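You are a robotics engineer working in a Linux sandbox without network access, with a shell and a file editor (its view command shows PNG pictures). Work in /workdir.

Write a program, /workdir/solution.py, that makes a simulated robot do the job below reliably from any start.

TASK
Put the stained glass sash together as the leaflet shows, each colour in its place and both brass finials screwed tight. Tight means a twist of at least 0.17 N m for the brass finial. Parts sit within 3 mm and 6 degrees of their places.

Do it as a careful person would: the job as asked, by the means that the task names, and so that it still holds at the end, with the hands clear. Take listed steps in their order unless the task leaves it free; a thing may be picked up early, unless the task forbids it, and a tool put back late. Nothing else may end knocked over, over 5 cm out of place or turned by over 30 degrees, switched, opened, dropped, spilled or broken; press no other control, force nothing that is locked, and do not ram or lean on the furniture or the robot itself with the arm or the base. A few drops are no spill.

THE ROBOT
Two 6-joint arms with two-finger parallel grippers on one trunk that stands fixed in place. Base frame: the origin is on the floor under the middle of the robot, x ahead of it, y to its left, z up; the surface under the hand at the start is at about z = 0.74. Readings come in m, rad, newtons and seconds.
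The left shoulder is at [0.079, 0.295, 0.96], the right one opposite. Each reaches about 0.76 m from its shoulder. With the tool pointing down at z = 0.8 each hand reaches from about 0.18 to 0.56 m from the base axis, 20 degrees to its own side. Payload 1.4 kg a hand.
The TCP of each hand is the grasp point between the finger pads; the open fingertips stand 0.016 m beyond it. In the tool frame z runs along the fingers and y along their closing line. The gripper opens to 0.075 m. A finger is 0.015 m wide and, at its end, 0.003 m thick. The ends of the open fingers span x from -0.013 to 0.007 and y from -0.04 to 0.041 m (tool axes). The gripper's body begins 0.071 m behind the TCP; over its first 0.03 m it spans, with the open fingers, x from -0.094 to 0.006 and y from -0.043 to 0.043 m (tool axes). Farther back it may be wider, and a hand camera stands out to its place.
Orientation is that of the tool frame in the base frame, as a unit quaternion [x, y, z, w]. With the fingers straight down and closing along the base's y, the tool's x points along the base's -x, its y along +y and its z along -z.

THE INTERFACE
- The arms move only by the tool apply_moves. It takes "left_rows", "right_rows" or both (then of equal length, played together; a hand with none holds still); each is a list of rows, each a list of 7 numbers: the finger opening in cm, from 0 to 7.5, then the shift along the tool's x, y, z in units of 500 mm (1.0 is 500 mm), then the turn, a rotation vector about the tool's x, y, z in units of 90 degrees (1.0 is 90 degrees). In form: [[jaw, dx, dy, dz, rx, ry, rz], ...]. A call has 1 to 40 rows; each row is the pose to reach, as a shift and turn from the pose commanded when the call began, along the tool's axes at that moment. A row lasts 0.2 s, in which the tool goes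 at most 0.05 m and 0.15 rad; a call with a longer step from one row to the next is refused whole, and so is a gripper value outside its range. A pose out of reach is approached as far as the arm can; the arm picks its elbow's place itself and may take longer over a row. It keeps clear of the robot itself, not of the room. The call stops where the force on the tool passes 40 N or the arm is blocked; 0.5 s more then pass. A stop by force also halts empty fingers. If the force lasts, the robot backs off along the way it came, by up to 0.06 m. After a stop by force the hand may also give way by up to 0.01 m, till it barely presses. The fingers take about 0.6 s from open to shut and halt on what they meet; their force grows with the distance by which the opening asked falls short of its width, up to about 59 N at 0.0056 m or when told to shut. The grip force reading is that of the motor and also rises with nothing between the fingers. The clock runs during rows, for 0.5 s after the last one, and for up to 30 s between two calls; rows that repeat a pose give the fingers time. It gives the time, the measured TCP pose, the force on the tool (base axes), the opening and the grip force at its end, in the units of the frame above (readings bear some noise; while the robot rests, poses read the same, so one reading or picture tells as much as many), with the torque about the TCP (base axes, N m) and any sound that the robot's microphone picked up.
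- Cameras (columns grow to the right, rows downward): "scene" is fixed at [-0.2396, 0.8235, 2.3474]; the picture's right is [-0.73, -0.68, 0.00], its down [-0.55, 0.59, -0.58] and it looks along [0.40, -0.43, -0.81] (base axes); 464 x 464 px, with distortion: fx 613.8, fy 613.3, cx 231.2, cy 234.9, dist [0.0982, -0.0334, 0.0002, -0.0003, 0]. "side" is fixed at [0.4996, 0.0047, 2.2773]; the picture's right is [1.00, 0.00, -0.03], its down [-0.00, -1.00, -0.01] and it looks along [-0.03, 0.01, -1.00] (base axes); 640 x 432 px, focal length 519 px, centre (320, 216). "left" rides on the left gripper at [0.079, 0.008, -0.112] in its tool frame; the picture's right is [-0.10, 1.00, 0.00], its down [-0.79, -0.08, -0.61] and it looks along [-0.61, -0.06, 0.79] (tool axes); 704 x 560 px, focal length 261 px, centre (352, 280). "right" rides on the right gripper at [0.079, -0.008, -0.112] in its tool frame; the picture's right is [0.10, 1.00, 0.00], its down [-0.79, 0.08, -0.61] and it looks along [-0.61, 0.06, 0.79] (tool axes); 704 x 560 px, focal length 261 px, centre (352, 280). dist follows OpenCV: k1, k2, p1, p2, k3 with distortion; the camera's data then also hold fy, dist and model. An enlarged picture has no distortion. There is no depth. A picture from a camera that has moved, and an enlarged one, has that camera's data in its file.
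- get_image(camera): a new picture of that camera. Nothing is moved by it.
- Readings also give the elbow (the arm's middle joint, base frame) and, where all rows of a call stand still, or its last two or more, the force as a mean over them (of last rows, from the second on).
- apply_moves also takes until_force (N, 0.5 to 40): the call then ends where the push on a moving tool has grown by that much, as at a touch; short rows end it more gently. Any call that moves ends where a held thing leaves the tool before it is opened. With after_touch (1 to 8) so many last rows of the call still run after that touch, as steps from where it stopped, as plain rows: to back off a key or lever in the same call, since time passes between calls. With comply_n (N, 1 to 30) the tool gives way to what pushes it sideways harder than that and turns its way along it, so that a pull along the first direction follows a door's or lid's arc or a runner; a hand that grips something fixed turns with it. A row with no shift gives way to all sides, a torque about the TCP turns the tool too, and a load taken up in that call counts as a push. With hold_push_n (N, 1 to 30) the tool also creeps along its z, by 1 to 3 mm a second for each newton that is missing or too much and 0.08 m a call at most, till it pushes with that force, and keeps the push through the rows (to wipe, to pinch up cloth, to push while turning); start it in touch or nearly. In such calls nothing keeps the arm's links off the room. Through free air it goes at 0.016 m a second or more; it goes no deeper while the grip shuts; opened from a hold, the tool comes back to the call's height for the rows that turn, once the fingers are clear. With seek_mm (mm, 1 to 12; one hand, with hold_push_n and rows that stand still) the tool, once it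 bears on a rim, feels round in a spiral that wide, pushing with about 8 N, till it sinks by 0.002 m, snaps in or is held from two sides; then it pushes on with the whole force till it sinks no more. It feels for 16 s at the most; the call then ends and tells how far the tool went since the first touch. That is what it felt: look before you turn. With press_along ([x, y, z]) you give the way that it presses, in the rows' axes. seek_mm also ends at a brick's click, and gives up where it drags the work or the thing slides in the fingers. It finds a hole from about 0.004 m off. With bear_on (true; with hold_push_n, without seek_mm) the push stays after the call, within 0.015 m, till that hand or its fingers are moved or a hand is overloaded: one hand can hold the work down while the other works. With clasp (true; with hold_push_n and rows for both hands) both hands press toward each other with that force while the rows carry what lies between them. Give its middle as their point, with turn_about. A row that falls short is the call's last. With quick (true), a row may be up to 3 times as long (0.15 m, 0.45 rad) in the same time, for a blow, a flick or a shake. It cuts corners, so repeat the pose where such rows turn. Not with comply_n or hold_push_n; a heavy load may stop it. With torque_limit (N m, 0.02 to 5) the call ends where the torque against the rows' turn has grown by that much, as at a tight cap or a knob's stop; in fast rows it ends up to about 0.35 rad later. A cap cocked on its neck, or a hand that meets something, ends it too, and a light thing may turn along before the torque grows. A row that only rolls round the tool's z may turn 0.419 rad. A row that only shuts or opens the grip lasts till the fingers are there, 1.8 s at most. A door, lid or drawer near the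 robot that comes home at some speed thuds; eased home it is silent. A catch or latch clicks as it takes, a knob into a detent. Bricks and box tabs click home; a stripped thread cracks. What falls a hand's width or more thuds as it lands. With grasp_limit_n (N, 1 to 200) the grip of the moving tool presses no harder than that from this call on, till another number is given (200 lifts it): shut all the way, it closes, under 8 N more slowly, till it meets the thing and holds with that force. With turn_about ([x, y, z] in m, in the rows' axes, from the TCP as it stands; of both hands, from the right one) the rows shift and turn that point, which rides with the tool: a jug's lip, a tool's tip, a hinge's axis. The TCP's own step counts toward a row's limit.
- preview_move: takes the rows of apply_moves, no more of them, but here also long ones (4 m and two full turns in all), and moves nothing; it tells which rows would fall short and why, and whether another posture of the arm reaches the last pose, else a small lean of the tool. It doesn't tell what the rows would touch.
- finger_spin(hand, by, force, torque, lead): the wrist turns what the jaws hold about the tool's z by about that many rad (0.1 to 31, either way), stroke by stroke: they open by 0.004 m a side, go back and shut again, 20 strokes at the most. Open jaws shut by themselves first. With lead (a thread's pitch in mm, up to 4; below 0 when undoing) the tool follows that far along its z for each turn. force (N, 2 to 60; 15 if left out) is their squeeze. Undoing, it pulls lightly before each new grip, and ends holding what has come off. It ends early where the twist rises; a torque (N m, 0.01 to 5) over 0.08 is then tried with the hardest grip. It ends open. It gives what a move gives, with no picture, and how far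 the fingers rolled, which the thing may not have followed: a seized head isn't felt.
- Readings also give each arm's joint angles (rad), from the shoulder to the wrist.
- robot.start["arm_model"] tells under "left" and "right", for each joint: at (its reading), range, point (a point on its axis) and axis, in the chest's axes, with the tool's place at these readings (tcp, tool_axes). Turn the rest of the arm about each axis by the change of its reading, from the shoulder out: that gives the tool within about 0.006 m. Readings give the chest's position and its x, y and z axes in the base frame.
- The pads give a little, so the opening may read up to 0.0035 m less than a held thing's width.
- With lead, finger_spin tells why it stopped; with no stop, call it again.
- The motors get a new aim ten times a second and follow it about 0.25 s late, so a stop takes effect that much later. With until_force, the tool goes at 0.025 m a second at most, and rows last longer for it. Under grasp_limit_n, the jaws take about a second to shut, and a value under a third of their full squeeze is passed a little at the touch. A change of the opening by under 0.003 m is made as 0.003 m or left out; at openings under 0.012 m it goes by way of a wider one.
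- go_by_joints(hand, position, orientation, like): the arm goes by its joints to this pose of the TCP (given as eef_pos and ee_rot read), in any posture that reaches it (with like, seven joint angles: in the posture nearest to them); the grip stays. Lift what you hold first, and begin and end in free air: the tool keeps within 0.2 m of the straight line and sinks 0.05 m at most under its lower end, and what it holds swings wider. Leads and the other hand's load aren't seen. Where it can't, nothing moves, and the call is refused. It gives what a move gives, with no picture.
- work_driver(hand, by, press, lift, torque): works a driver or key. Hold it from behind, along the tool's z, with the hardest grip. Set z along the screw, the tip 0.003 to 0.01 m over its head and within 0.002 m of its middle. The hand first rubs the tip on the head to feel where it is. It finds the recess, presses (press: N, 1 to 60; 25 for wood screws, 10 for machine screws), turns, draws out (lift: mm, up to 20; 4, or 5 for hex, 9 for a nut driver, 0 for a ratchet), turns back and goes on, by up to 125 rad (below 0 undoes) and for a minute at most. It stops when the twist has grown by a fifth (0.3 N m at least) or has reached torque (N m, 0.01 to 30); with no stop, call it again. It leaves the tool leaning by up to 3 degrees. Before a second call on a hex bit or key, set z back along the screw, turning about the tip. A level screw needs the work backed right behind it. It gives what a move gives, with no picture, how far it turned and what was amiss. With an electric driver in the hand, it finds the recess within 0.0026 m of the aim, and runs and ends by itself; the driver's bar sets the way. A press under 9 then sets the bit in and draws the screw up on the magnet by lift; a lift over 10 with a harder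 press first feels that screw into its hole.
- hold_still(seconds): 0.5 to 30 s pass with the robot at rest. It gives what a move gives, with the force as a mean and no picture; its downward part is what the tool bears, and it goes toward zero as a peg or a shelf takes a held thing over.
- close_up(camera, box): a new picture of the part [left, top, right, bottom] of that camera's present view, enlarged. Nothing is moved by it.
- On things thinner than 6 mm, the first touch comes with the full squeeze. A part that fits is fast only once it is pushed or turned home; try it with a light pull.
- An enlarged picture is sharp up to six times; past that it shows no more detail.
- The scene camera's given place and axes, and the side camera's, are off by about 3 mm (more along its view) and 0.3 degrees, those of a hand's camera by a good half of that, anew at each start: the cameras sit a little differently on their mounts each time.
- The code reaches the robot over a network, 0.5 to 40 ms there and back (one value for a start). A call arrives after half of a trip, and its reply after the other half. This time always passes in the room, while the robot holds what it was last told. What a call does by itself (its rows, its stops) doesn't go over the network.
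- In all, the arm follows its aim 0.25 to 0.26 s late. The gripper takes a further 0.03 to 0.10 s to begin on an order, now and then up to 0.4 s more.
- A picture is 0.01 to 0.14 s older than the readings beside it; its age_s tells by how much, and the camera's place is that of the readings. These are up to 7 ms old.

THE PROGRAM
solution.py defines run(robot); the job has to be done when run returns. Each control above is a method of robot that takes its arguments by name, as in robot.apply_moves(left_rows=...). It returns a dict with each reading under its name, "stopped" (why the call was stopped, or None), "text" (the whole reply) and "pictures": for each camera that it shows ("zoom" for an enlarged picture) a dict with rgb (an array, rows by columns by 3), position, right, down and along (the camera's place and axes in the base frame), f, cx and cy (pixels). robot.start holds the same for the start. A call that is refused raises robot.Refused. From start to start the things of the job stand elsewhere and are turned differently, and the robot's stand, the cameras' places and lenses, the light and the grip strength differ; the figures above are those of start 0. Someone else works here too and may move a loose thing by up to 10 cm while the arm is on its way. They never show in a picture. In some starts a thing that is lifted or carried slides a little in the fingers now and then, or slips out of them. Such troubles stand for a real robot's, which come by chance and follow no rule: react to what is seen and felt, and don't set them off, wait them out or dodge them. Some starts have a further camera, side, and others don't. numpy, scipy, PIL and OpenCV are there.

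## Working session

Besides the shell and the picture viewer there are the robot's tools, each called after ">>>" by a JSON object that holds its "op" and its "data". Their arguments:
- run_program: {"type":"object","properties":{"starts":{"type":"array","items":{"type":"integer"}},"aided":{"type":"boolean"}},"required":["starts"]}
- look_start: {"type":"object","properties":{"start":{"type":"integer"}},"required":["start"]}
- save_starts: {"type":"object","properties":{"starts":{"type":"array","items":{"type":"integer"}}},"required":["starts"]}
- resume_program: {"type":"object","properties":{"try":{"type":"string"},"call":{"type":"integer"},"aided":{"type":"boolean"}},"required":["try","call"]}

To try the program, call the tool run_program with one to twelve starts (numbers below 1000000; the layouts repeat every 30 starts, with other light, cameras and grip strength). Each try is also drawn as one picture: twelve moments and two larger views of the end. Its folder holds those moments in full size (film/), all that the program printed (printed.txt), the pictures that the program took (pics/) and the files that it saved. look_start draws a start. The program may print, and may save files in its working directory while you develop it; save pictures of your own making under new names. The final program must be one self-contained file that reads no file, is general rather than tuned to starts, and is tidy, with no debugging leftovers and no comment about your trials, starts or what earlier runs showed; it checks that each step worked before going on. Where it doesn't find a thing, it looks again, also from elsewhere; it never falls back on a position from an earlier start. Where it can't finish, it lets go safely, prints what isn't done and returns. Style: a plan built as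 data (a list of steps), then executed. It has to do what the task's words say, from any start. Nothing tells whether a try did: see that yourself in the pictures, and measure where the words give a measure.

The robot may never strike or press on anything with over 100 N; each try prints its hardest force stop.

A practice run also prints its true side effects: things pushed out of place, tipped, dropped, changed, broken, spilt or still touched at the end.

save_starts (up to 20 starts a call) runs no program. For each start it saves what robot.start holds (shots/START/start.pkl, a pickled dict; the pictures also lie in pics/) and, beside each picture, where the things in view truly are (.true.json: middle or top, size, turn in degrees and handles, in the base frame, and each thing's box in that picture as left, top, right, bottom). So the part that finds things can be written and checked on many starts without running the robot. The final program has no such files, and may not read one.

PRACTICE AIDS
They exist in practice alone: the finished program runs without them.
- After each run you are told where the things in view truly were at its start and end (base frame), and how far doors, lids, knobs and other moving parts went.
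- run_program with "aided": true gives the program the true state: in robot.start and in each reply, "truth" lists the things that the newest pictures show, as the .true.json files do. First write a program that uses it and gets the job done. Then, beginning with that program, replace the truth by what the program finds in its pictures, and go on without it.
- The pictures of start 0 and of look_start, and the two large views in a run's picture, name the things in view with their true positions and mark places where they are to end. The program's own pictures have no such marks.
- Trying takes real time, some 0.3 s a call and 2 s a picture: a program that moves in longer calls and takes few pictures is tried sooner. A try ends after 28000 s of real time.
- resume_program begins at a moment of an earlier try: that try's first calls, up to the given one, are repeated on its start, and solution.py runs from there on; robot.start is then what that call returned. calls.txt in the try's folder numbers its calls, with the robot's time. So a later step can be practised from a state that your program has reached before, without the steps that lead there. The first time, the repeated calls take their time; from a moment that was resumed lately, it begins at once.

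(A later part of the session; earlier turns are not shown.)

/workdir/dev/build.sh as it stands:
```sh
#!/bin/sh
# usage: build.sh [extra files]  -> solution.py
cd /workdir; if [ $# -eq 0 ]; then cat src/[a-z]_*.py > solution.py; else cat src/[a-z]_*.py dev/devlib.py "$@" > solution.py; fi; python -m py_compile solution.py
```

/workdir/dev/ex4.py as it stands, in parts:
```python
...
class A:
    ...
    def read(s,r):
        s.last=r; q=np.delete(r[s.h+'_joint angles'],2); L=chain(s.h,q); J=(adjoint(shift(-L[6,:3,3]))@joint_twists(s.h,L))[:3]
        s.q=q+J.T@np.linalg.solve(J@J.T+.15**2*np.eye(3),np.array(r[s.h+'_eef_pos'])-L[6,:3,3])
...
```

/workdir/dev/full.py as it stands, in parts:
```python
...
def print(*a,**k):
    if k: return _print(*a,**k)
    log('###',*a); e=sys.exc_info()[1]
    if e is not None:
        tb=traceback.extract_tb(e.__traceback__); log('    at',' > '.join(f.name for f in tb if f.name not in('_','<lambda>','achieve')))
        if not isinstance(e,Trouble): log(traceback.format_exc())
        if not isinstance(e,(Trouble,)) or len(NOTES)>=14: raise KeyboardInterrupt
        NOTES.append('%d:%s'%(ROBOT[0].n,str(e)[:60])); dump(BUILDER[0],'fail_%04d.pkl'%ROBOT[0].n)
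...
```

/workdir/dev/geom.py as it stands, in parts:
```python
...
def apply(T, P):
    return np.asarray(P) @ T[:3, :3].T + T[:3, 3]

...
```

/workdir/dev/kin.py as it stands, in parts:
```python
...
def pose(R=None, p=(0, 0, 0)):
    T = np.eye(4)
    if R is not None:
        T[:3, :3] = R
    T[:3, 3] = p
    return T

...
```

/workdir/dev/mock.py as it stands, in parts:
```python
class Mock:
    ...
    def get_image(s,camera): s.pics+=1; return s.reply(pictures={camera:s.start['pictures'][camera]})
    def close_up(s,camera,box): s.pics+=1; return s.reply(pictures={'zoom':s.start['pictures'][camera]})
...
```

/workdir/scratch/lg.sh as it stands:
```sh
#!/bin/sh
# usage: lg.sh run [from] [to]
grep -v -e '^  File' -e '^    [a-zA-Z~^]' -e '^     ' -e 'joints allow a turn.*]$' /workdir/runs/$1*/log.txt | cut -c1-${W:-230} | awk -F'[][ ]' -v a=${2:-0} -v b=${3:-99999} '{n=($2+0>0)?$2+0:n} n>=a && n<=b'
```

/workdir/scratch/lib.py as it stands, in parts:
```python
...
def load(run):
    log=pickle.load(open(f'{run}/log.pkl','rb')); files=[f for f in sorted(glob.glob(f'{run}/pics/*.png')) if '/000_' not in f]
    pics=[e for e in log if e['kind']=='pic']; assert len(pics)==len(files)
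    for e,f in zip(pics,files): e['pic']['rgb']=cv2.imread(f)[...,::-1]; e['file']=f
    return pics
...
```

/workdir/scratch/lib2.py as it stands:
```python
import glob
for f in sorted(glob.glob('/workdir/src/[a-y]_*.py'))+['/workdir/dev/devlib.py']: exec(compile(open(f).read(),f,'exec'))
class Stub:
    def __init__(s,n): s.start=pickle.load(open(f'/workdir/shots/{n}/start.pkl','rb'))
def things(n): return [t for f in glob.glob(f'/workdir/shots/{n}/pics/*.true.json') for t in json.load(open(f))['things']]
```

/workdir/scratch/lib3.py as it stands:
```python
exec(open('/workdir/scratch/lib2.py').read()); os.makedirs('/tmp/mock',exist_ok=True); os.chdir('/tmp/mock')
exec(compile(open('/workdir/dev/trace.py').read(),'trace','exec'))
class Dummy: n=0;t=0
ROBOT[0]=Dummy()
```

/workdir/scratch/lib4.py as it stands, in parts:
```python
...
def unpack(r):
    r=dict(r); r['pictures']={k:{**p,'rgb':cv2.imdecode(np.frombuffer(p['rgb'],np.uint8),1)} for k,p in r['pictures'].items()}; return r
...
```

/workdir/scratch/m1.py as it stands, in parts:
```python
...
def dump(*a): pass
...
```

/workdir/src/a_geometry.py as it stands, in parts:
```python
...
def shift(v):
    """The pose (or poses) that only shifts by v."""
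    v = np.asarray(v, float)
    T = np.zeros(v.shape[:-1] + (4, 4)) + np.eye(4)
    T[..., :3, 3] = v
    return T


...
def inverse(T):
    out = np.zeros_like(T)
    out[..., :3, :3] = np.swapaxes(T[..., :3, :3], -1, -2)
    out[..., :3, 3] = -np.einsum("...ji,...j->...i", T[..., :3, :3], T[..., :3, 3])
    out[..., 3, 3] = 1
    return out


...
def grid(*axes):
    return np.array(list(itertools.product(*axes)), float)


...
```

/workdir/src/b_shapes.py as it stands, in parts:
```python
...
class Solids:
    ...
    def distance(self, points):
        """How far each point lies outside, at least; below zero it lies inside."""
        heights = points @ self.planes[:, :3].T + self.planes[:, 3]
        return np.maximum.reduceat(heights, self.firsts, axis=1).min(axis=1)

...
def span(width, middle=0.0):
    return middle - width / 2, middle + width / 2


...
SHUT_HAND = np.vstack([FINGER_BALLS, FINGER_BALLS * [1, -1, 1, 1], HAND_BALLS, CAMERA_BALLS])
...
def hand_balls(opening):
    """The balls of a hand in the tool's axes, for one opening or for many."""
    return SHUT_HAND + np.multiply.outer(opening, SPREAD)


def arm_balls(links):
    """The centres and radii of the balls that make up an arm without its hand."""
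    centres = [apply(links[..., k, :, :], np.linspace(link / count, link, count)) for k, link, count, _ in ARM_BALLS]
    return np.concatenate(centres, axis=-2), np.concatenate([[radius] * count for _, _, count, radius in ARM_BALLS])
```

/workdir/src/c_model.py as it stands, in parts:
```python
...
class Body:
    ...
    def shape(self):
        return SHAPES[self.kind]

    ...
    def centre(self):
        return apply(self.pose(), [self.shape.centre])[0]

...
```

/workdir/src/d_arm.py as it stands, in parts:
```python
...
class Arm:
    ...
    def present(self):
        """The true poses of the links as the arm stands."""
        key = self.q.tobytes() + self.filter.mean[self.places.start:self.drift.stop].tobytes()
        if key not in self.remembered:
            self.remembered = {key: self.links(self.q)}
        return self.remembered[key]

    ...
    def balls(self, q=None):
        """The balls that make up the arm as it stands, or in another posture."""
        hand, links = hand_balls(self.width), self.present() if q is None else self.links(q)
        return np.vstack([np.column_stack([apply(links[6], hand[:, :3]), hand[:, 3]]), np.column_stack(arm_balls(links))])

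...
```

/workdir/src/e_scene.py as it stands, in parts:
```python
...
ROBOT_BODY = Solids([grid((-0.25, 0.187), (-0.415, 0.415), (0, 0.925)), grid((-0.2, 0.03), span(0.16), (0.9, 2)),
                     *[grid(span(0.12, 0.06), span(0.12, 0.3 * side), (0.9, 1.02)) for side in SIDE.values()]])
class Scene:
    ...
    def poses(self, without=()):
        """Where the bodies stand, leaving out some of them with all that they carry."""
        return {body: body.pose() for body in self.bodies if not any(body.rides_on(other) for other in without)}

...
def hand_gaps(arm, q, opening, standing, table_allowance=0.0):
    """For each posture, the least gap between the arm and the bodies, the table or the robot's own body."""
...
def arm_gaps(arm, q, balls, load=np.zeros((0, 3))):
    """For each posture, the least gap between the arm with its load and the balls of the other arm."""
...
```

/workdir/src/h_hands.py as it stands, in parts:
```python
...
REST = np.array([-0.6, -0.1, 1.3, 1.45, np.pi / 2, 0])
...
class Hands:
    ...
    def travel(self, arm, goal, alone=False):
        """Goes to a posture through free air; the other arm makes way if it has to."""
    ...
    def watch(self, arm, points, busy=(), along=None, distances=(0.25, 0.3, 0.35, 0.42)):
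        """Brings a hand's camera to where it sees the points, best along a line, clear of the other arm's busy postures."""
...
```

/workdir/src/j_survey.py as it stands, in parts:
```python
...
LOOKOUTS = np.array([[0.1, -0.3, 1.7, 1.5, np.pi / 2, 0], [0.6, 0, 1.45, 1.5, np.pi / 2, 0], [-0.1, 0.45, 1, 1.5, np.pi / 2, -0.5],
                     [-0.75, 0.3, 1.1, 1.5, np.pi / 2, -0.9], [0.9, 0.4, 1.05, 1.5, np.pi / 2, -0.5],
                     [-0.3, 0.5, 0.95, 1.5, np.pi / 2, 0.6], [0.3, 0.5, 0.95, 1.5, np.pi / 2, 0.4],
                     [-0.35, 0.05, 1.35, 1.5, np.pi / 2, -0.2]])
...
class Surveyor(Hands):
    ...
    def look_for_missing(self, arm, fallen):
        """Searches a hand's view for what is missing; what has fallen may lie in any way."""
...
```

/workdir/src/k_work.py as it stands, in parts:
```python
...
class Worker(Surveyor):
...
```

```bash
cd /workdir && W=260 sh scratch/lg.sh 023_start99 436 690 | grep -v settle | sed "s/'//g" | grep -v '^\[4[6-9]\|^\[5[0-1]\|^\[6[1-4]' | cut -c1-220
```

```text
[436 697s w1187]   look lr yellow pane 0.66 d[-0.3  0.6  0.5  0.2 -0.1  0. ]
[436 697s w1187] TASK 11 set in the green pane at 0 mm
[436 697s w1187] take green pane left hand grasp [ 17.   0.  69.   0. 150.   0.]  at [57.7 37.9 77.8]
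[438 704s w1193]   look l green pane 0.48 d[-0.2 -0.  -0.   0.   0.   0.1]
[440 706s w1195]   look l green pane 0.01/0.30/0.41 d[ 1.4  0.5  0.5  1.1  0.6 -0.1]
[440 706s w1195] ### Couldnt set in the green pane at 0 mm yet: the green pane stands a little elsewhere.
[440 706s w1195]     at install > take
[441 707s w1197] site (36,-2,90) bad 0 0s racL
[441 707s w1197] CARRY rack to (50,38,90)
[441 707s w1197] take rack left hand grasp [ 21.  60.  27.   0. 180.   0.]  at [51.1 37.8 75. ]
[444 714s w1205]   look l rack 0.62 d[ 1.2 -5.2  0.   0.  -0.  -0.4]
[446 716s w1207]   look l rack 0.59 d[ 0.1 -0.5  0.  -0.  -0.   0.1]
[449 719s w1209]   width 19.8 force 10
[457 727s w1219]   look l rack 0.60 d[-0.2 -0.2  0.   0.  -0.   0.1]
[457 727s w1219]   down at (50,38,90)
[457 727s w1219] take green pane left hand grasp [ 11.   0.  69.   0. 150.   0.]  at [56.5 38.  77.8]
[459 730s w1222]   look l green pane 0.02/0.24/0.59 d[ 0.1 -1.6 -2.  -9.1 -0.7  0.1]
[459 730s w1222] ### Couldnt set in the green pane at 0 mm yet: the green pane stands a little elsewhere.
[459 730s w1222]     at install > take
[459 730s w1222] take green pane left hand grasp [-20.   0.  69.   0. 155.   0.]  at [55.6 37.9 77.6]
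[522 824s w1388]   look rl yellow pane 0.57/0.57/0.57 d[ 0.1  0.1 -0.1  0.  -0.   0. ]; frame 0.34/0.34/0.33 d[-0. -0.  0.  0.  0.  0.]
[528 832s w1400]   enter False (1.0 -1.2 68.5) (0.6 -0.7 67.9) (0.1 -0.5 66.9) (0.9 -1.0 65.9) (0.7 -1.0 65.2) (0.7 -1.6 65.1) [-0.1 -0.3 -0.1]
[531 833s w1406]   look rl yellow pane 0.57/0.57/0.57 d[ 0.  0. -0.  0. -0.  0.]; frame 0.34/0.34/0.34 d[ 0. -0.  0.  0.  0. -0.]
[538 842s w1423]   enter False (0.0 -0.4 69.0) (0.5 0.4 68.1) (0.5 0.4 68.1) (0.5 0.4 68.1) (1.3 -0.2 65.7) (0.8 -0.7 65.4) (1.0 -1.2 65.2) P(0.9 -0.9 65.3) P(1.1 -0.2 65.2) [ 0.1 -0.   0.1]
[541 843s w1431]   look rl yellow pane 0.55/0.55/0.55 d[ 0.  -0.   0.1 -0.  -0.1 -0. ]; frame 0.31/0.31/0.32 d[ 0.   0.1  0.  -0.  -0.  -0. ]
[547 852s w1448]   enter False (-0.3 0.0 67.7) (-0.3 0.0 67.7) (-0.3 0.0 67.7) (-0.3 0.0 67.7) (-0.5 0.4 65.6) (-0.6 0.3 65.6) (-0.6 0.2 65.6) P(-0.7 0.5 65.5) P(-0.7 0.6 65.2) [ 0.  -0.1 -0.2]
[550 853s w1458]   look rl yellow pane 0.56/0.56/0.56 d[-0.1 -0.   0.  -0.   0.1  0. ]; frame 0.31/0.31/0.31 d[-0. -0.  0.  0.  0.  0.]
[559 864s w1480]   enter False (-0.6 1.0 65.9) (-1.0 1.8 67.9) (1.6 -1.1 69.1) (-0.9 0.2 67.5) (-0.9 0.5 66.1) (-0.4 1.0 65.3) (-0.4 1.1 65.0) P(-0.6 1.2 65.2) P(-0.6 1.3 64.9) [0.  0.3 0.4]
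[562 865s w1487]   look rl yellow pane 0.58/0.58/0.58 d[-0.   0.   0.   0.   0.1  0. ]; frame 0.31/0.30/0.31 d[-0.1 -0.   0.   0.   0.   0. ]
[569 875s w1504]   enter False (-0.6 -1.1 68.5) (-0.2 -0.7 68.1) (1.2 -0.8 65.4) (0.9 -1.0 65.4) (1.1 -1.4 65.1) P(1.0 -0.5 64.9) P(1.1 -0.5 64.5) [-0.  -0.5  0.1]
[572 876s w1510]   look rl yellow pane 0.51/0.51/0.52 d[ 0.2 -0.   0.  -0.  -0.1 -0. ]; frame 0.33/0.33/0.33 d[ 0.1  0.   0.  -0.  -0.  -0. ]
[579 885s w1528]   enter False (2.0 -1.0 69.8) (1.6 -0.3 68.9) (1.5 0.1 66.2) (1.2 -0.2 65.3) (2.2 0.1 65.5) P(1.9 0.5 65.5) P(1.9 0.9 65.2) [ 0.1 -0.1 -0.3]
[582 886s w1535]   look rl yellow pane 0.54/0.54/0.54 d[-0.2  0.   0.   0.   0.1  0. ]; frame 0.39/0.40/0.42 d[ 0. -0.  0. -0. -0. -0.]
[591 898s w1553]   enter False (-2.0 0.3 67.5) (-2.2 -0.0 68.6) (-1.6 0.5 68.3) (-1.5 0.1 68.2) (-1.3 0.5 65.8) (-1.6 0.1 65.4) (-1.6 0.1 65.3) P(-1.7 0.3 65.5) P(-1.7 0.4 65.1) [-0.3  0.1 -0. ]
[594 899s w1565]   look rl yellow pane 0.55/0.56/0.55 d[-0.1  0.  -0.1 -0.   0.   0. ]; frame 0.36/0.36/0.36 d[-0. -0.  0. -0.  0.  0.]
[594 899s w1565] ### Couldnt set in the yellow pane at -87.4 mm yet: the yellow pane doesnt go in.
[594 899s w1565]     at install > insert
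[601 919s w1594]   look rl yellow pane 0.54 d[ 0.   0.1 -0.   0.1  0.1 -0.1]; rack 0.62 d[ 0.1  0.2  0.   0.  -0.   0. ]
[604 922s w1600]   look rl yellow pane 0.58 d[ 0.1 -0.2 -0.1 -0.2 -0.1  0.1]; rack 0.50 d[-0.2 -0.2  0.   0.   0.   0.1]
[652 984s w1705]   look rl yellow pane 0.59 d[ 0.1 -0.4  0.4 -0.1  0.   0.1]
[652 984s w1705] TASK 13 set in the head rail at 0 mm
[652 984s w1705] take head rail right hand grasp [ -1.   0.  22.   0. 170.   0.]  at [ 41.9 -48.1  75. ]
[654 990s w1709]   look r head rail 0.71 d[ 0.1 -0.2  0.   0.   0.  -0.1]
[656 991s w1711]   look r head rail 0.71 d[-0.2 -0.1  0.   0.   0.  -0. ]
[658 994s w1713]   width 29.5 force 53
[661 1002s w1723]    ! apply_moves stopped in row 10 (right hand): the held thing left the tool; the commanded pose is now the measured one
[661 1002s w1723] ### Couldnt set in the head rail at 0 mm yet: the right hand was stopped: stopped in row 10 (right hand): the held thing left the tool; the commanded pose is now the measured one.
[661 1002s w1723]     at install > insert > travel > follow > send
[662 1003s w1731] ### Couldnt set in the head rail at 0 mm yet: the left hand finds no free way.
[662 1003s w1731]     at recover > refind > watch_any > watch > travel > find_path
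[662 1003s w1731] take head rail right hand grasp [ -4.   0.  22.   0. 160.   0.]  at [ 41.9 -48.1  75. ]
[665 1014s w1740]   LOST r head rail 0.00/0.00/0.00 d[0. 0. 0. 0. 0. 0.]
[665 1014s w1740] ### Couldnt set in the head rail at 0 mm yet: the head rail isnt where it was.
[665 1014s w1740]     at install > take > locate
[668 1022s w1748]   LOST lr head rail 0.00/0.00/0.00 d[0. 0. 0. 0. 0. 0.]
[670 1028s w1755]  overview left hand 0.61 [head rail]
[671 1028s w1758]   prove head rail True [ 53. -29.] 71
[671 1028s w1758] take head rail right hand grasp [-34.   0.  22.   0. 160.   0.]  at [ 53.3 -28.6  75. ]
[673 1033s w1761]   look r head rail 0.73 d[-0.3 -1.2  0.   0.   0.   0. ]
[675 1034s w1762]   look r head rail 0.72 d[-0.1  0.   0.   0.   0.  -0. ]
[677 1037s w1765]   width 29.6 force 53
[682 1044s w1775]   look rl head rail 0.62 d[ 0.5 -0.1  0.1 -0.1  0.  -0.1]; frame 0.59 d[-0.2 -0.   0.  -0.  -0.   0. ]
[690 1049s w1785]   look rl head rail 0.64/0.64/0.64 d[-0.5 -0.   0.1 -0.  -0.  -0. ]; frame 0.46/0.48/0.47 d[-0.  -0.   0.   0.  -0.   0.2]
```

```bash
cd /workdir && cat > scratch/c4.py <<'EOF'
exec(open('/workdir/scratch/lib3.py').read())
np.set_printoptions(precision=2)
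for f in sys.argv[1:]:
    W=load('/workdir/runs/'+f); sc=W.scene; print(f)
    for a in W.arms:
        held=sc.held(a)
        print(' ',a,'q',a.q,'tcp',a.pose()[:3,3],'dir',a.pose()[:3,2],'w',round(a.width*1000),held,'hand gap %.1f'%(1000*hand_gaps(a,a.q[None],a.width,sc.poses([held] if held else []))[0]),'arm gap %.0f'%(1000*arm_gaps(a,a.q[None],a.other.balls())[0]),'rest arm gap %.0f'%(1000*arm_gaps(a,REST[None],a.other.balls())[0]))
EOF
python scratch/c4.py 023_start94/fail_0262.pkl 023_start98/fail_0588.pkl 023_start90/fail_0114.pkl 023_start99/fail_0662.pkl; W=200 sh scratch/lg.sh 023_start98 570 606 | grep -v settle
```

```text
023_start94/fail_0262.pkl
  left hand q [ 0.38  0.24  1.83  0.96  1.27 -1.16] tcp [0.36 0.16 0.91] dir [-0.   -0.33 -0.94] w 16 None hand gap 15.8 arm gap 57 rest arm gap 75
  right hand q [1.52 0.19 1.92 0.39 2.57 1.94] tcp [0.21 0.12 0.99] dir [ 0.89  0.21 -0.41] w 20 None hand gap 30.0 arm gap 87 rest arm gap 413
023_start98/fail_0588.pkl
  left hand q [0.49 0.43 2.36 0.37 1.33 1.6 ] tcp [0.26 0.1  0.77] dir [-0.12 -0.23 -0.97] w 24 finial hand gap 12.2 arm gap 374 rest arm gap 494
  right hand q [-0.6  -0.1   1.3   1.45  1.58 -0.  ] tcp [ 0.28 -0.45  1.14] dir [ 0.38 -0.27 -0.89] w 42 None hand gap 30.0 arm gap 335 rest arm gap 335
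023_start90/fail_0114.pkl
  left hand q [-0.    1.17  0.54  1.29  1.73  1.67] tcp [0.63 0.27 0.86] dir [ 0.23  0.2  -0.95] w 35 None hand gap 27.2 arm gap 525 rest arm gap 536
  right hand q [-0.47  0.61  1.77  0.77  1.59 -0.98] tcp [ 0.36 -0.5   0.8 ] dir [ 0.01 -0.   -1.  ] w 45 None hand gap 25.4 arm gap 525 rest arm gap 513
023_start99/fail_0662.pkl
  left hand q [-0.6  -0.09  1.3   1.45  1.57  0.  ] tcp [0.31 0.45 1.14] dir [ 0.45  0.28 -0.85] w 16 None hand gap 30.0 arm gap 499 rest arm gap 499
  right hand q [ 0.17  0.53  1.2   0.91  1.55 -0.68] tcp [ 0.55 -0.25  0.98] dir [ 0.47  0.11 -0.88] w 0 None hand gap 30.0 arm gap 499 rest arm gap 496
[571 844s w1465]   enter True (-0.6 0.3 34.7) (-0.6 0.3 34.7) (-0.6 0.3 34.7) (-0.6 0.3 34.7) (0.2 0.7 31.1) (-0.1 -0.2 27.8) (1.6 -0.1 25.2) (0.5 -0.6 23.7) (-0.2 -0.8 21.9) (-0.1 -0.9 19.9) (0.1 -0.
[571 844s w1465]   lower True  [-0.4  0.1  0. ]
[576 847s w1473]   look rl head rail 0.67 d[ 0.3  0.   0.4 -0.1  0.   0.1]
[576 847s w1473] TASK 14 put on the finial at -136 mm
[576 847s w1473] take finial left hand grasp [-10.   0.  10.   0. 105.   0.]  at [26.5 10.5 75.2]
[579 857s w1483]   look l finial 0.48/0.48 d[ 0.   0.  -0.9  0.7 -0.   0. ]
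[580 859s w1485]    ! apply_moves the left forearm leant on something, up to 6 N
[581 859s w1486]   look l finial 0.53 d[ 0.   0.  -0.4 -0.1 -0.   0. ]
[582 860s w1489]    ! apply_moves the left forearm leant on something, up to 9 N
[587 864s w1501]    ! apply_moves the left forearm leant on something, up to 4 N
[587 864s w1501]   width 24.0 force 58
[588 865s w1523] ### Couldn't put on the finial at -136 mm yet: the left hand finds no free way.
[588 865s w1523]     at install > insert > travel > find_path
[597 889s w1570]   look l finial 0.46/0.47/0.47 d[ 0.   0.4 -2.2  0.1 -0.  -0. ]
[597 889s w1570] take finial left hand grasp [-11.   0.   9.   0.  95.   0.]  at [26.4 10.2 75.2]
[599 891s w1572]   look l finial 0.53 d[-0.   0.2 -1.   0.2 -0.   0. ]
[601 893s w1574]   look l finial 0.55 d[-0.  -0.2 -0.1 -0.1  0.  -0. ]
[604 896s w1577]   width 24.0 force 58
[605 897s w1597] ### Couldn't put on the finial at -136 mm yet: the left hand finds no free way.
[605 897s w1597]     at install > insert > travel > find_path
```

```bash
cd /workdir && grep -h 'leant\|touched\|brush' runs/02[13]*/log.txt | cut -c1-120 | sort | uniq -c | head -20; grep -c 'leant' runs/02[13]*/log.txt | grep -v ':0'; cat > scratch/c5.py <<'EOF'
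exec(open('/workdir/scratch/lib3.py').read())
np.set_printoptions(precision=3)
W=load('/workdir/runs/023_start98/fail_0588.pkl'); sc=W.scene; a=W.arms[0]
print(a.present()[:,:3,3]); print(a.pose())
B=a.balls(); n=len(SHUT_HAND)
for b,T in sc.poses().items():
    d=b.shape.rough.distance(apply(inverse(T),B[:,:3]))-B[:,3]; k=d.argmin(); ka=n+d[n:].argmin()
    if d[k]<.06: print(b,'%.0f'%(d[k]*1000),apply(inverse(a.pose()),B[k:k+1,:3])[0],B[k,3],'arm %.0f'%(d[ka]*1000),B[ka])
d=ROBOT_BODY.distance(B[:,:3])-B[:,3]; k=d.argmin(); print('body',d[k],B[k])
print([ (str(b),b.centre()) for b in sc.bodies if not b.carrier])
EOF
python scratch/c5.py; grep -n -i 'leant' -B3 -A3 runs/023_start98/calls.txt | head -20 | cut -c1-200
```

```text
      1 [580 859s w1485]    ! apply_moves the left forearm leant on something, up to 6 N
      1 [582 860s w1489]    ! apply_moves the left forearm leant on something, up to 9 N
      1 [587 864s w1501]    ! apply_moves the left forearm leant on something, up to 4 N
runs/023_start98/log.txt:3
[[0.056 0.304 0.961]
 [0.074 0.294 0.961]
 [0.17  0.243 1.202]
 [0.294 0.178 0.992]
 [0.294 0.177 0.918]
 [0.294 0.177 0.918]
 [0.259 0.101 0.769]]
[[-0.384 -0.916 -0.118  0.259]
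 [-0.886  0.401 -0.233  0.101]
 [ 0.261  0.015 -0.965  0.769]
 [ 0.     0.     0.     1.   ]]
frame 23 [-0.052 -0.027 -0.042] 0.014666666666666666 arm 24 [0.294 0.177 0.918 0.04 ]
rack 32 [-0.076 -0.014 -0.045] 0.0015 arm 118 [0.294 0.177 0.918 0.04 ]
blue pane 39 [-0.044 -0.    -0.11 ] 0.036000000000000004 arm 48 [0.294 0.177 0.918 0.04 ]
yellow pane 39 [-0.046 -0.041 -0.058] 0.009000000000000001 arm 47 [0.294 0.177 0.918 0.04 ]
head rail 19 [-0.043  0.001 -0.165] 0.04 arm 19 [0.294 0.177 0.918 0.04 ]
cross bar 32 [-0.031 -0.041 -0.058] 0.009000000000000001 arm 47 [0.294 0.177 0.918 0.04 ]
finial -1 [ 0.002 -0.018 -0.004] 0.005761904761904762 arm 106 [0.294 0.177 0.918 0.04 ]
body -0.060668378195606956 [0.093 0.284 1.009 0.05 ]
[('frame', array([ 0.366, -0.035,  0.838])), ('rack', array([0.401, 0.226, 0.75 ])), ('block', array([0.336, 0.345, 0.752])), ('finial', array([0.546, 0.115, 0.752])), ('rack', array([ 0.457, -0.316,  0.75 ])), ('leaflet', array([ 0.726, -0.415,  0.877]))]
```

```bash
cd /workdir && cat > dev/ex12.py <<'EOF'
def pack(r):
    r=dict(r); r['pictures']={k:{**p,'rgb':cv2.imencode('.jpg',p['rgb'],[cv2.IMWRITE_JPEG_QUALITY,98,cv2.IMWRITE_JPEG_SAMPLING_FACTOR,cv2.IMWRITE_JPEG_SAMPLING_FACTOR_444])[1].tobytes()} for k,p in r.get('pictures',{}).items() if k in('left','right','zoom')}; return r
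class Rec:
    def __init__(s,robot): s.__dict__.update(robot=robot,start=robot.start,Refused=robot.Refused,calls=[])
    def __getattr__(s,name):
        def call(**k):
            r=getattr(s.robot,name)(**k); s.calls.append((name,k,pack(r))); return r
        return call
EXTRA=np.array([[.2,.3,1.2,1.5,np.pi/2,1.5],[.2,.3,1.2,1.5,np.pi/2,-1.5],[.1,.1,1.5,1.2,1.0,.6],[.1,.1,1.5,1.2,2.1,-.6]])
def run(robot):
    R=Rec(robot); W=Worker(R); out=dict(start=pack(robot.start),views=[]); t=time.time()
    def note(a,k):
        whole=pack(robot.get_image(camera=a.hand))
        tiles=[pack(robot.close_up(camera=a.hand,box=[x,y,x+352,y+280])) for y in (0,280) for x in (0,352)] if k<5 else []
        out['views'].append(dict(k=k,hand=a.hand,q=[b.q for b in W.arms],slack=[b.slack for b in W.arms],whole=whole,tiles=tiles))
    for n,(q,a) in enumerate(itertools.product(np.vstack([LOOKOUTS,EXTRA]),W.arms)):
        try:
            W.travel(a,q)
            if n<8: W.look_for_missing(a,False)
            note(a,n//2)
        except Trouble as e: print(n,e)
        if n==7: pickle.dump(dict(start=out['start'],calls=R.calls),open('exact.pkl','wb'))
    pickle.dump(out,open('survey.pkl','wb'))
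    shots=[]; l,r=W.arms
    try:
        for q in ([.75,.3,1.4,1.3,np.pi/2,0],[.1,.2,1.5,1.3,1.1,1.0]):
            W.travel(r,REST); W.travel(l,np.array(q))
            for al in (X,Y,Z):
                p=l.present()[4,:3,3]+grid(*[span(.02)]*3)+.07*(np.array([0,-1,0]))
                if W.watch(r,p,along=al,distances=(.25,.3,.35)): shots.append(dict(links=l.present(),cam=r.camera.pose(),width=l.width,pic=pack(robot.get_image(camera='right'))))
    except Trouble as e: print(e)
    pickle.dump(shots,open('armshots.pkl','wb')); print(len(shots),[g[0].kind for g in W.missing])
EOF
sh dev/build.sh dev/ex12.py
```

```text
(no output)
```

>>> {"op": "run_program", "data": {"starts": [90,113,99,100,116,93]}}

```text
start 90: the program ran to its end; ended at 178 s after 144 calls; force stops 0; side effects: none; picture: runs/024_start90/film.png
truly, at the start (base frame, m): sash frame middle [0.514, 0.026, 0.837], turned -90.0 degrees; upright bar middle [0.339, 0.453, 0.828], turned -82.0 degrees; upright bar middle [0.408, 0.463, 0.828], turned -82.0 degrees; blue pane middle [0.57, 0.29, 0.778], turned -81.0 degrees; red pane middle [0.584, -0.26, 0.778], turned -108.0 degrees; blue pane middle [0.47, -0.223, 0.778], turned -108.0 degrees; yellow pane middle [0.527, -0.241, 0.778], turned -108.0 degrees; green pane middle [0.689, 0.308, 0.778], turned -81.0 degrees; yellow pane middle [0.629, 0.299, 0.778], turned -81.0 degrees; cross bar middle [0.371, 0.339, 0.747], turned -109.0 degrees; cross bar middle [0.444, 0.11, 0.747], turned -98.0 degrees; cross bar middle [0.625, 0.071, 0.747], turned 34.0 degrees; head rail middle [0.359, -0.072, 0.75], turned 94.0 degrees; brass finial middle [0.377, 0.179, 0.752], turned -73.0 degrees; brass finial middle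 [0.615, -0.045, 0.752], turned -154.0 degrees; mullion block middle [0.374, 0.458, 0.751], turned -82.0 degrees
truly, at the end (base frame, m): sash frame middle [0.514, 0.026, 0.837], turned -90.0 degrees; upright bar middle [0.339, 0.453, 0.828], turned -82.0 degrees; upright bar middle [0.408, 0.463, 0.828], turned -82.0 degrees; blue pane middle [0.57, 0.29, 0.778], turned -81.0 degrees; red pane middle [0.584, -0.26, 0.778], turned -108.0 degrees; blue pane middle [0.47, -0.223, 0.778], turned -108.0 degrees; yellow pane middle [0.527, -0.241, 0.778], turned -108.0 degrees; green pane middle [0.689, 0.308, 0.778], turned -81.0 degrees; yellow pane middle [0.629, 0.299, 0.778], turned -81.0 degrees; cross bar middle [0.371, 0.339, 0.747], turned -109.0 degrees; cross bar middle [0.444, 0.11, 0.747], turned -98.0 degrees; cross bar middle [0.625, 0.071, 0.747], turned 34.0 degrees; head rail middle [0.359, -0.072, 0.75], turned 94.0 degrees; brass finial middle [0.377, 0.179, 0.752], turned -73.0 degrees; brass finial middle [0.615, -0.045, 0.752], turned -154.0 degrees; pane rack middle [0.629, 0.299, 0.75], turned -81.0 degrees
6 []

start 113: the program ran to its end; ended at 157 s after 134 calls; force stops 0; side effects: none; picture: runs/024_start113/film.png
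truly, at the start (base frame, m): sash frame middle [0.652, 0.006, 0.837], turned 140.0 degrees; upright bar middle [0.449, 0.374, 0.828], turned -82.0 degrees; upright bar middle [0.519, 0.385, 0.828], turned -82.0 degrees; blue pane middle [0.374, 0.236, 0.778], turned -105.0 degrees; red pane middle [0.509, -0.285, 0.778], turned -73.0 degrees; blue pane middle [0.395, -0.32, 0.778], turned -73.0 degrees; yellow pane middle [0.452, -0.303, 0.778], turned -73.0 degrees; green pane middle [0.491, 0.205, 0.778], turned -105.0 degrees; yellow pane middle [0.433, 0.22, 0.778], turned -105.0 degrees; cross bar middle [0.355, 0.405, 0.747], turned -47.0 degrees; cross bar middle [0.415, -0.175, 0.747], turned -14.0 degrees; cross bar middle [0.665, -0.203, 0.747], turned 104.0 degrees; head rail middle [0.303, -0.192, 0.75], turned 82.0 degrees; brass finial middle [0.694, 0.252, 0.752], turned -58.0 degrees; brass finial middle [0.528, -0.185, 0.752], turned 36.0 degrees; pane rack middle [0.452, -0.303, 0.75], turned -73.0 degrees
truly, at the end (base frame, m): sash frame middle [0.652, 0.006, 0.837], turned 140.0 degrees; upright bar middle [0.449, 0.374, 0.828], turned -82.0 degrees; upright bar middle [0.519, 0.385, 0.828], turned -82.0 degrees; blue pane middle [0.374, 0.236, 0.778], turned -105.0 degrees; red pane middle [0.509, -0.285, 0.778], turned -73.0 degrees; blue pane middle [0.395, -0.32, 0.778], turned -73.0 degrees; yellow pane middle [0.452, -0.303, 0.778], turned -73.0 degrees; green pane middle [0.491, 0.205, 0.778], turned -105.0 degrees; yellow pane middle [0.433, 0.22, 0.778], turned -105.0 degrees; cross bar middle [0.355, 0.405, 0.747], turned -47.0 degrees; cross bar middle [0.415, -0.175, 0.747], turned -14.0 degrees; cross bar middle [0.665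, -0.203, 0.747], turned 104.0 degrees; head rail middle [0.303, -0.192, 0.75], turned 82.0 degrees; brass finial middle [0.694, 0.252, 0.752], turned -58.0 degrees; brass finial middle [0.528, -0.185, 0.752], turned 36.0 degrees; pane rack middle [0.433, 0.22, 0.75], turned -105.0 degrees
6 ['rack', 'rack', 'block', 'head rail', 'cross bar', 'cross bar', 'cross bar', 'finial', 'finial']

start 99: the program ran to its end; ended at 150 s after 126 calls; force stops 0; side effects: none; picture: runs/024_start99/film.png
truly, at the start (base frame, m): sash frame middle [0.564, 0.254, 0.837], turned 1.0 degrees; upright bar middle [0.343, 0.518, 0.828], turned -92.0 degrees; upright bar middle [0.413, 0.516, 0.828], turned -92.0 degrees; blue pane middle [0.439, 0.391, 0.778], turned -89.0 degrees; red pane middle [0.652, -0.137, 0.778], turned -88.0 degrees; blue pane middle [0.532, -0.141, 0.778], turned -88.0 degrees; yellow pane middle [0.592, -0.139, 0.778], turned -88.0 degrees; green pane middle [0.559, 0.393, 0.778], turned -89.0 degrees; yellow pane middle [0.499, 0.392, 0.778], turned -89.0 degrees; cross bar middle [0.341, 0.354, 0.747], turned 100.0 degrees; cross bar middle [0.62, 0.045, 0.747], turned 63.0 degrees; cross bar middle [0.265, -0.063, 0.747], turned 47.0 degrees; head rail middle [0.43, 0.021, 0.75], turned -80.0 degrees; brass finial middle [0.404, 0.593, 0.752], turned 60.0 degrees; brass finial middle [0.255, 0.2, 0.752], turned 85.0 degrees; mullion block middle [0.378, 0.517, 0.751], turned -92.0 degrees
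truly, at the end (base frame, m): sash frame middle [0.564, 0.254, 0.837], turned 1.0 degrees; upright bar middle [0.343, 0.518, 0.828], turned -92.0 degrees; upright bar middle [0.413, 0.516, 0.828], turned -92.0 degrees; blue pane middle [0.439, 0.391, 0.778], turned -89.0 degrees; red pane middle [0.652, -0.137, 0.778], turned -88.0 degrees; blue pane middle [0.532, -0.141, 0.778], turned -88.0 degrees; yellow pane middle [0.592, -0.139, 0.778], turned -88.0 degrees; green pane middle [0.559, 0.393, 0.778], turned -89.0 degrees; yellow pane middle [0.499, 0.392, 0.778], turned -89.0 degrees; cross bar middle [0.341, 0.354, 0.747], turned 100.0 degrees; cross bar middle [0.62, 0.045, 0.747], turned 63.0 degrees; cross bar middle [0.265, -0.063, 0.747], turned 47.0 degrees; head rail middle [0.43, 0.021, 0.75], turned -80.0 degrees; brass finial middle [0.404, 0.593, 0.752], turned 60.0 degrees; brass finial middle [0.255, 0.2, 0.752], turned 85.0 degrees; pane rack middle [0.499, 0.392, 0.75], turned -89.0 degrees
6 []

start 100: the program ran to its end; ended at 154 s after 125 calls; force stops 0; side effects: none; picture: runs/024_start100/film.png
truly, at the start (base frame, m): sash frame middle [0.686, -0.023, 0.837], turned 122.0 degrees; upright bar middle [0.427, 0.28, 0.828], turned -89.0 degrees; upright bar middle [0.497, 0.281, 0.828], turned -89.0 degrees; blue pane middle [0.572, 0.209, 0.778], turned -86.0 degrees; red pane middle [0.605, -0.332, 0.778], turned -61.0 degrees; blue pane middle [0.5, -0.389, 0.778], turned -61.0 degrees; yellow pane middle [0.552, -0.36, 0.778], turned -61.0 degrees; green pane middle [0.692, 0.218, 0.778], turned -86.0 degrees; yellow pane middle [0.632, 0.214, 0.778], turned -86.0 degrees; cross bar middle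 [0.533, 0.096, 0.747], turned -104.0 degrees; cross bar middle [0.441, 0.145, 0.747], turned -2.0 degrees; cross bar middle [0.357, -0.32, 0.747], turned -85.0 degrees; head rail middle [0.439, -0.05, 0.75], turned -97.0 degrees; brass finial middle [0.353, 0.316, 0.752], turned 177.0 degrees; brass finial middle [0.391, -0.429, 0.752], turned -134.0 degrees; mullion block middle [0.462, 0.281, 0.751], turned -89.0 degrees
truly, at the end (base frame, m): sash frame middle [0.686, -0.023, 0.837], turned 122.0 degrees; upright bar middle [0.427, 0.28, 0.828], turned -89.0 degrees; upright bar middle [0.497, 0.281, 0.828], turned -89.0 degrees; blue pane middle [0.572, 0.209, 0.778], turned -86.0 degrees; red pane middle [0.605, -0.332, 0.778], turned -61.0 degrees; blue pane middle [0.5, -0.389, 0.778], turned -61.0 degrees; yellow pane middle [0.552, -0.36, 0.778], turned -61.0 degrees; green pane middle [0.692, 0.218, 0.778], turned -86.0 degrees; yellow pane middle [0.632, 0.214, 0.778], turned -86.0 degrees; cross bar middle [0.533, 0.096, 0.747], turned -104.0 degrees; cross bar middle [0.441, 0.145, 0.747], turned -2.0 degrees; cross bar middle [0.357, -0.32, 0.747], turned -85.0 degrees; head rail middle [0.439, -0.05, 0.75], turned -97.0 degrees; brass finial middle [0.353, 0.316, 0.752], turned 177.0 degrees; brass finial middle [0.391, -0.429, 0.752], turned -134.0 degrees; mullion block middle [0.462, 0.281, 0.751], turned -89.0 degrees
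6 []

start 116: the program ran to its end; ended at 156 s after 133 calls; force stops 0; side effects: none; picture: runs/024_start116/film.png
truly, at the start (base frame, m): sash frame middle [0.48, -0.165, 0.837], turned 91.0 degrees; upright bar middle [0.432, 0.193, 0.828], turned -124.0 degrees; upright bar middle [0.491, 0.154, 0.828], turned -124.0 degrees; blue pane middle [0.597, 0.155, 0.778], turned -106.0 degrees; red pane middle [0.606, -0.463, 0.778], turned -94.0 degrees; blue pane middle [0.486, -0.455, 0.778], turned -94.0 degrees; yellow pane middle [0.546, -0.459, 0.778], turned -94.0 degrees; green pane middle [0.712, 0.122, 0.778], turned -106.0 degrees; yellow pane middle [0.655, 0.138, 0.778], turned -106.0 degrees; cross bar middle [0.336, 0.264, 0.747], turned 1.0 degrees; cross bar middle [0.584, -0.185, 0.747], turned 95.0 degrees; cross bar middle [0.336, -0.517, 0.747], turned -22.0 degrees; head rail middle [0.38, -0.284, 0.75], turned -86.0 degrees; brass finial middle [0.381, -0.01, 0.752], turned -89.0 degrees; brass finial middle [0.306, -0.004, 0.752], turned 152.0 degrees; mullion block middle [0.461, 0.173, 0.751], turned -124.0 degrees
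truly, at the end (base frame, m): sash frame middle [0.48, -0.165, 0.837], turned 91.0 degrees; upright bar middle [0.432, 0.193, 0.828], turned -124.0 degrees; upright bar middle [0.491, 0.154, 0.828], turned -124.0 degrees; blue pane middle [0.597, 0.155, 0.778], turned -106.0 degrees; red pane middle [0.606, -0.463, 0.778], turned -94.0 degrees; blue pane middle [0.486, -0.455, 0.778], turned -94.0 degrees; yellow pane middle [0.546, -0.459, 0.778], turned -94.0 degrees; green pane middle [0.712, 0.122, 0.778], turned -106.0 degrees; yellow pane middle [0.655, 0.138, 0.778], turned -106.0 degrees; cross bar middle [0.336, 0.264, 0.747], turned 1.0 degrees; cross bar middle [0.584, -0.185, 0.747], turned 95.0 degrees; cross bar middle [0.336, -0.517, 0.747], turned -22.0 degrees; head rail middle [0.38, -0.284, 0.75], turned -86.0 degrees; brass finial middle [0.381, -0.01, 0.752], turned -89.0 degrees; brass finial middle [0.306, -0.004, 0.752], turned 152.0 degrees; mullion block middle [0.461, 0.173, 0.751], turned -124.0 degrees
6 []

start 93: the program ran to its end; ended at 190 s after 158 calls; force stops 0; side effects: none; picture: runs/024_start93/film.png
truly, at the start (base frame, m): sash frame middle [0.593, 0.056, 0.837], turned -24.0 degrees; upright bar middle [0.382, 0.425, 0.828], turned -100.0 degrees; upright bar middle [0.451, 0.413, 0.828], turned -100.0 degrees; blue pane middle [0.324, 0.286, 0.778], turned -88.0 degrees; red pane middle [0.395, -0.246, 0.778], turned -89.0 degrees; blue pane middle [0.275, -0.249, 0.778], turned -89.0 degrees; yellow pane middle [0.335, -0.248, 0.778], turned -89.0 degrees; green pane middle [0.444, 0.29, 0.778], turned -88.0 degrees; yellow pane middle [0.384, 0.288, 0.778], turned -88.0 degrees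; cross bar middle [0.221, 0.352, 0.747], turned -152.0 degrees; cross bar middle [0.51, -0.121, 0.747], turned -116.0 degrees; cross bar middle [0.326, -0.388, 0.747], turned -176.0 degrees; head rail middle [0.294, 0.086, 0.75], turned 133.0 degrees; brass finial middle [0.292, 0.384, 0.752], turned 97.0 degrees; brass finial middle [0.483, -0.203, 0.752], turned -133.0 degrees; pane rack middle [0.384, 0.288, 0.75], turned -88.0 degrees
truly, at the end (base frame, m): sash frame middle [0.593, 0.056, 0.837], turned -24.0 degrees; upright bar middle [0.382, 0.425, 0.828], turned -100.0 degrees; upright bar middle [0.451, 0.413, 0.828], turned -100.0 degrees; blue pane middle [0.324, 0.286, 0.778], turned -88.0 degrees; red pane middle [0.395, -0.246, 0.778], turned -89.0 degrees; blue pane middle [0.275, -0.249, 0.778], turned -89.0 degrees; yellow pane middle [0.335, -0.248, 0.778], turned -89.0 degrees; green pane middle [0.444, 0.29, 0.778], turned -88.0 degrees; yellow pane middle [0.384, 0.288, 0.778], turned -88.0 degrees; cross bar middle [0.221, 0.352, 0.747], turned -152.0 degrees; cross bar middle [0.51, -0.121, 0.747], turned -116.0 degrees; cross bar middle [0.326, -0.388, 0.747], turned -176.0 degrees; head rail middle [0.294, 0.086, 0.75], turned 133.0 degrees; brass finial middle [0.292, 0.384, 0.752], turned 97.0 degrees; brass finial middle [0.483, -0.203, 0.752], turned -133.0 degrees; pane rack middle [0.384, 0.288, 0.75], turned -88.0 degrees
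6 []
```

```bash
cd /workdir && cat > scratch/c6.py <<'EOF'
exec(open('/workdir/scratch/lib4.py').read())
ims=[]
for s in (99,):
  for sh in pickle.load(open(f'/workdir/runs/024_start{s}/armshots.pkl','rb')):
    p=unpack(sh['pic'])['pictures']['right']; im=np.clip(255*(p['rgb']/255)**0.55,0,255).astype(np.uint8)[...,::-1].copy(); k=2
    def P(x):
        l=apply(inverse(sh['cam']),x); return l[:,:2]/l[:,2:]*p['f']+[p['cx'],p['cy']],l[:,2]
    im=cv2.resize(im,None,fx=k,fy=k,interpolation=2)
    c,r=arm_balls(sh['links']); h=hand_balls(sh['width']); h=h[h[:,3]>.015]
    c=np.vstack([c,apply(sh['links'][6],h[:,:3])]); r=np.r_[r,h[:,3]]
    m=np.zeros(im.shape[:2],np.uint8)
    for (u,v),d,rr in zip(*P(c),r):
        if d>.05: cv2.circle(m,(int(u*k),int(v*k)),int(rr*p['f']/d*k),1,-1)
    cv2.drawContours(im,cv2.findContours(m,cv2.RETR_LIST,cv2.CHAIN_APPROX_NONE)[0],-1,(0,255,0),1)
    for j,col in ((3,(0,0,255)),):
        T=sh['links'][4]@shift([0,0,0]); T3=sh['links'][3]
        pts=T[:3,3]+np.outer(np.arange(-10,11,2)*.01,T3[:3,0])
        for i,(u,v) in enumerate(P(pts)[0]): cv2.circle(im,(int(u*k),int(v*k)),3,(0,0,255) if i<5 else (255,0,0) if i>5 else (0,255,255),-1)
    u,v=(P(sh['links'][4][None,:3,3])[0][0]*k).astype(int); im=cv2.getRectSubPix(im,(600,560),(float(u),float(v))); ims.append(im)
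cv2.imwrite('/tmp/m.png',np.vstack([np.hstack(ims[:3]),np.hstack(ims[3:6])]))
EOF
python scratch/c6.py
```

```text
(no output)
```

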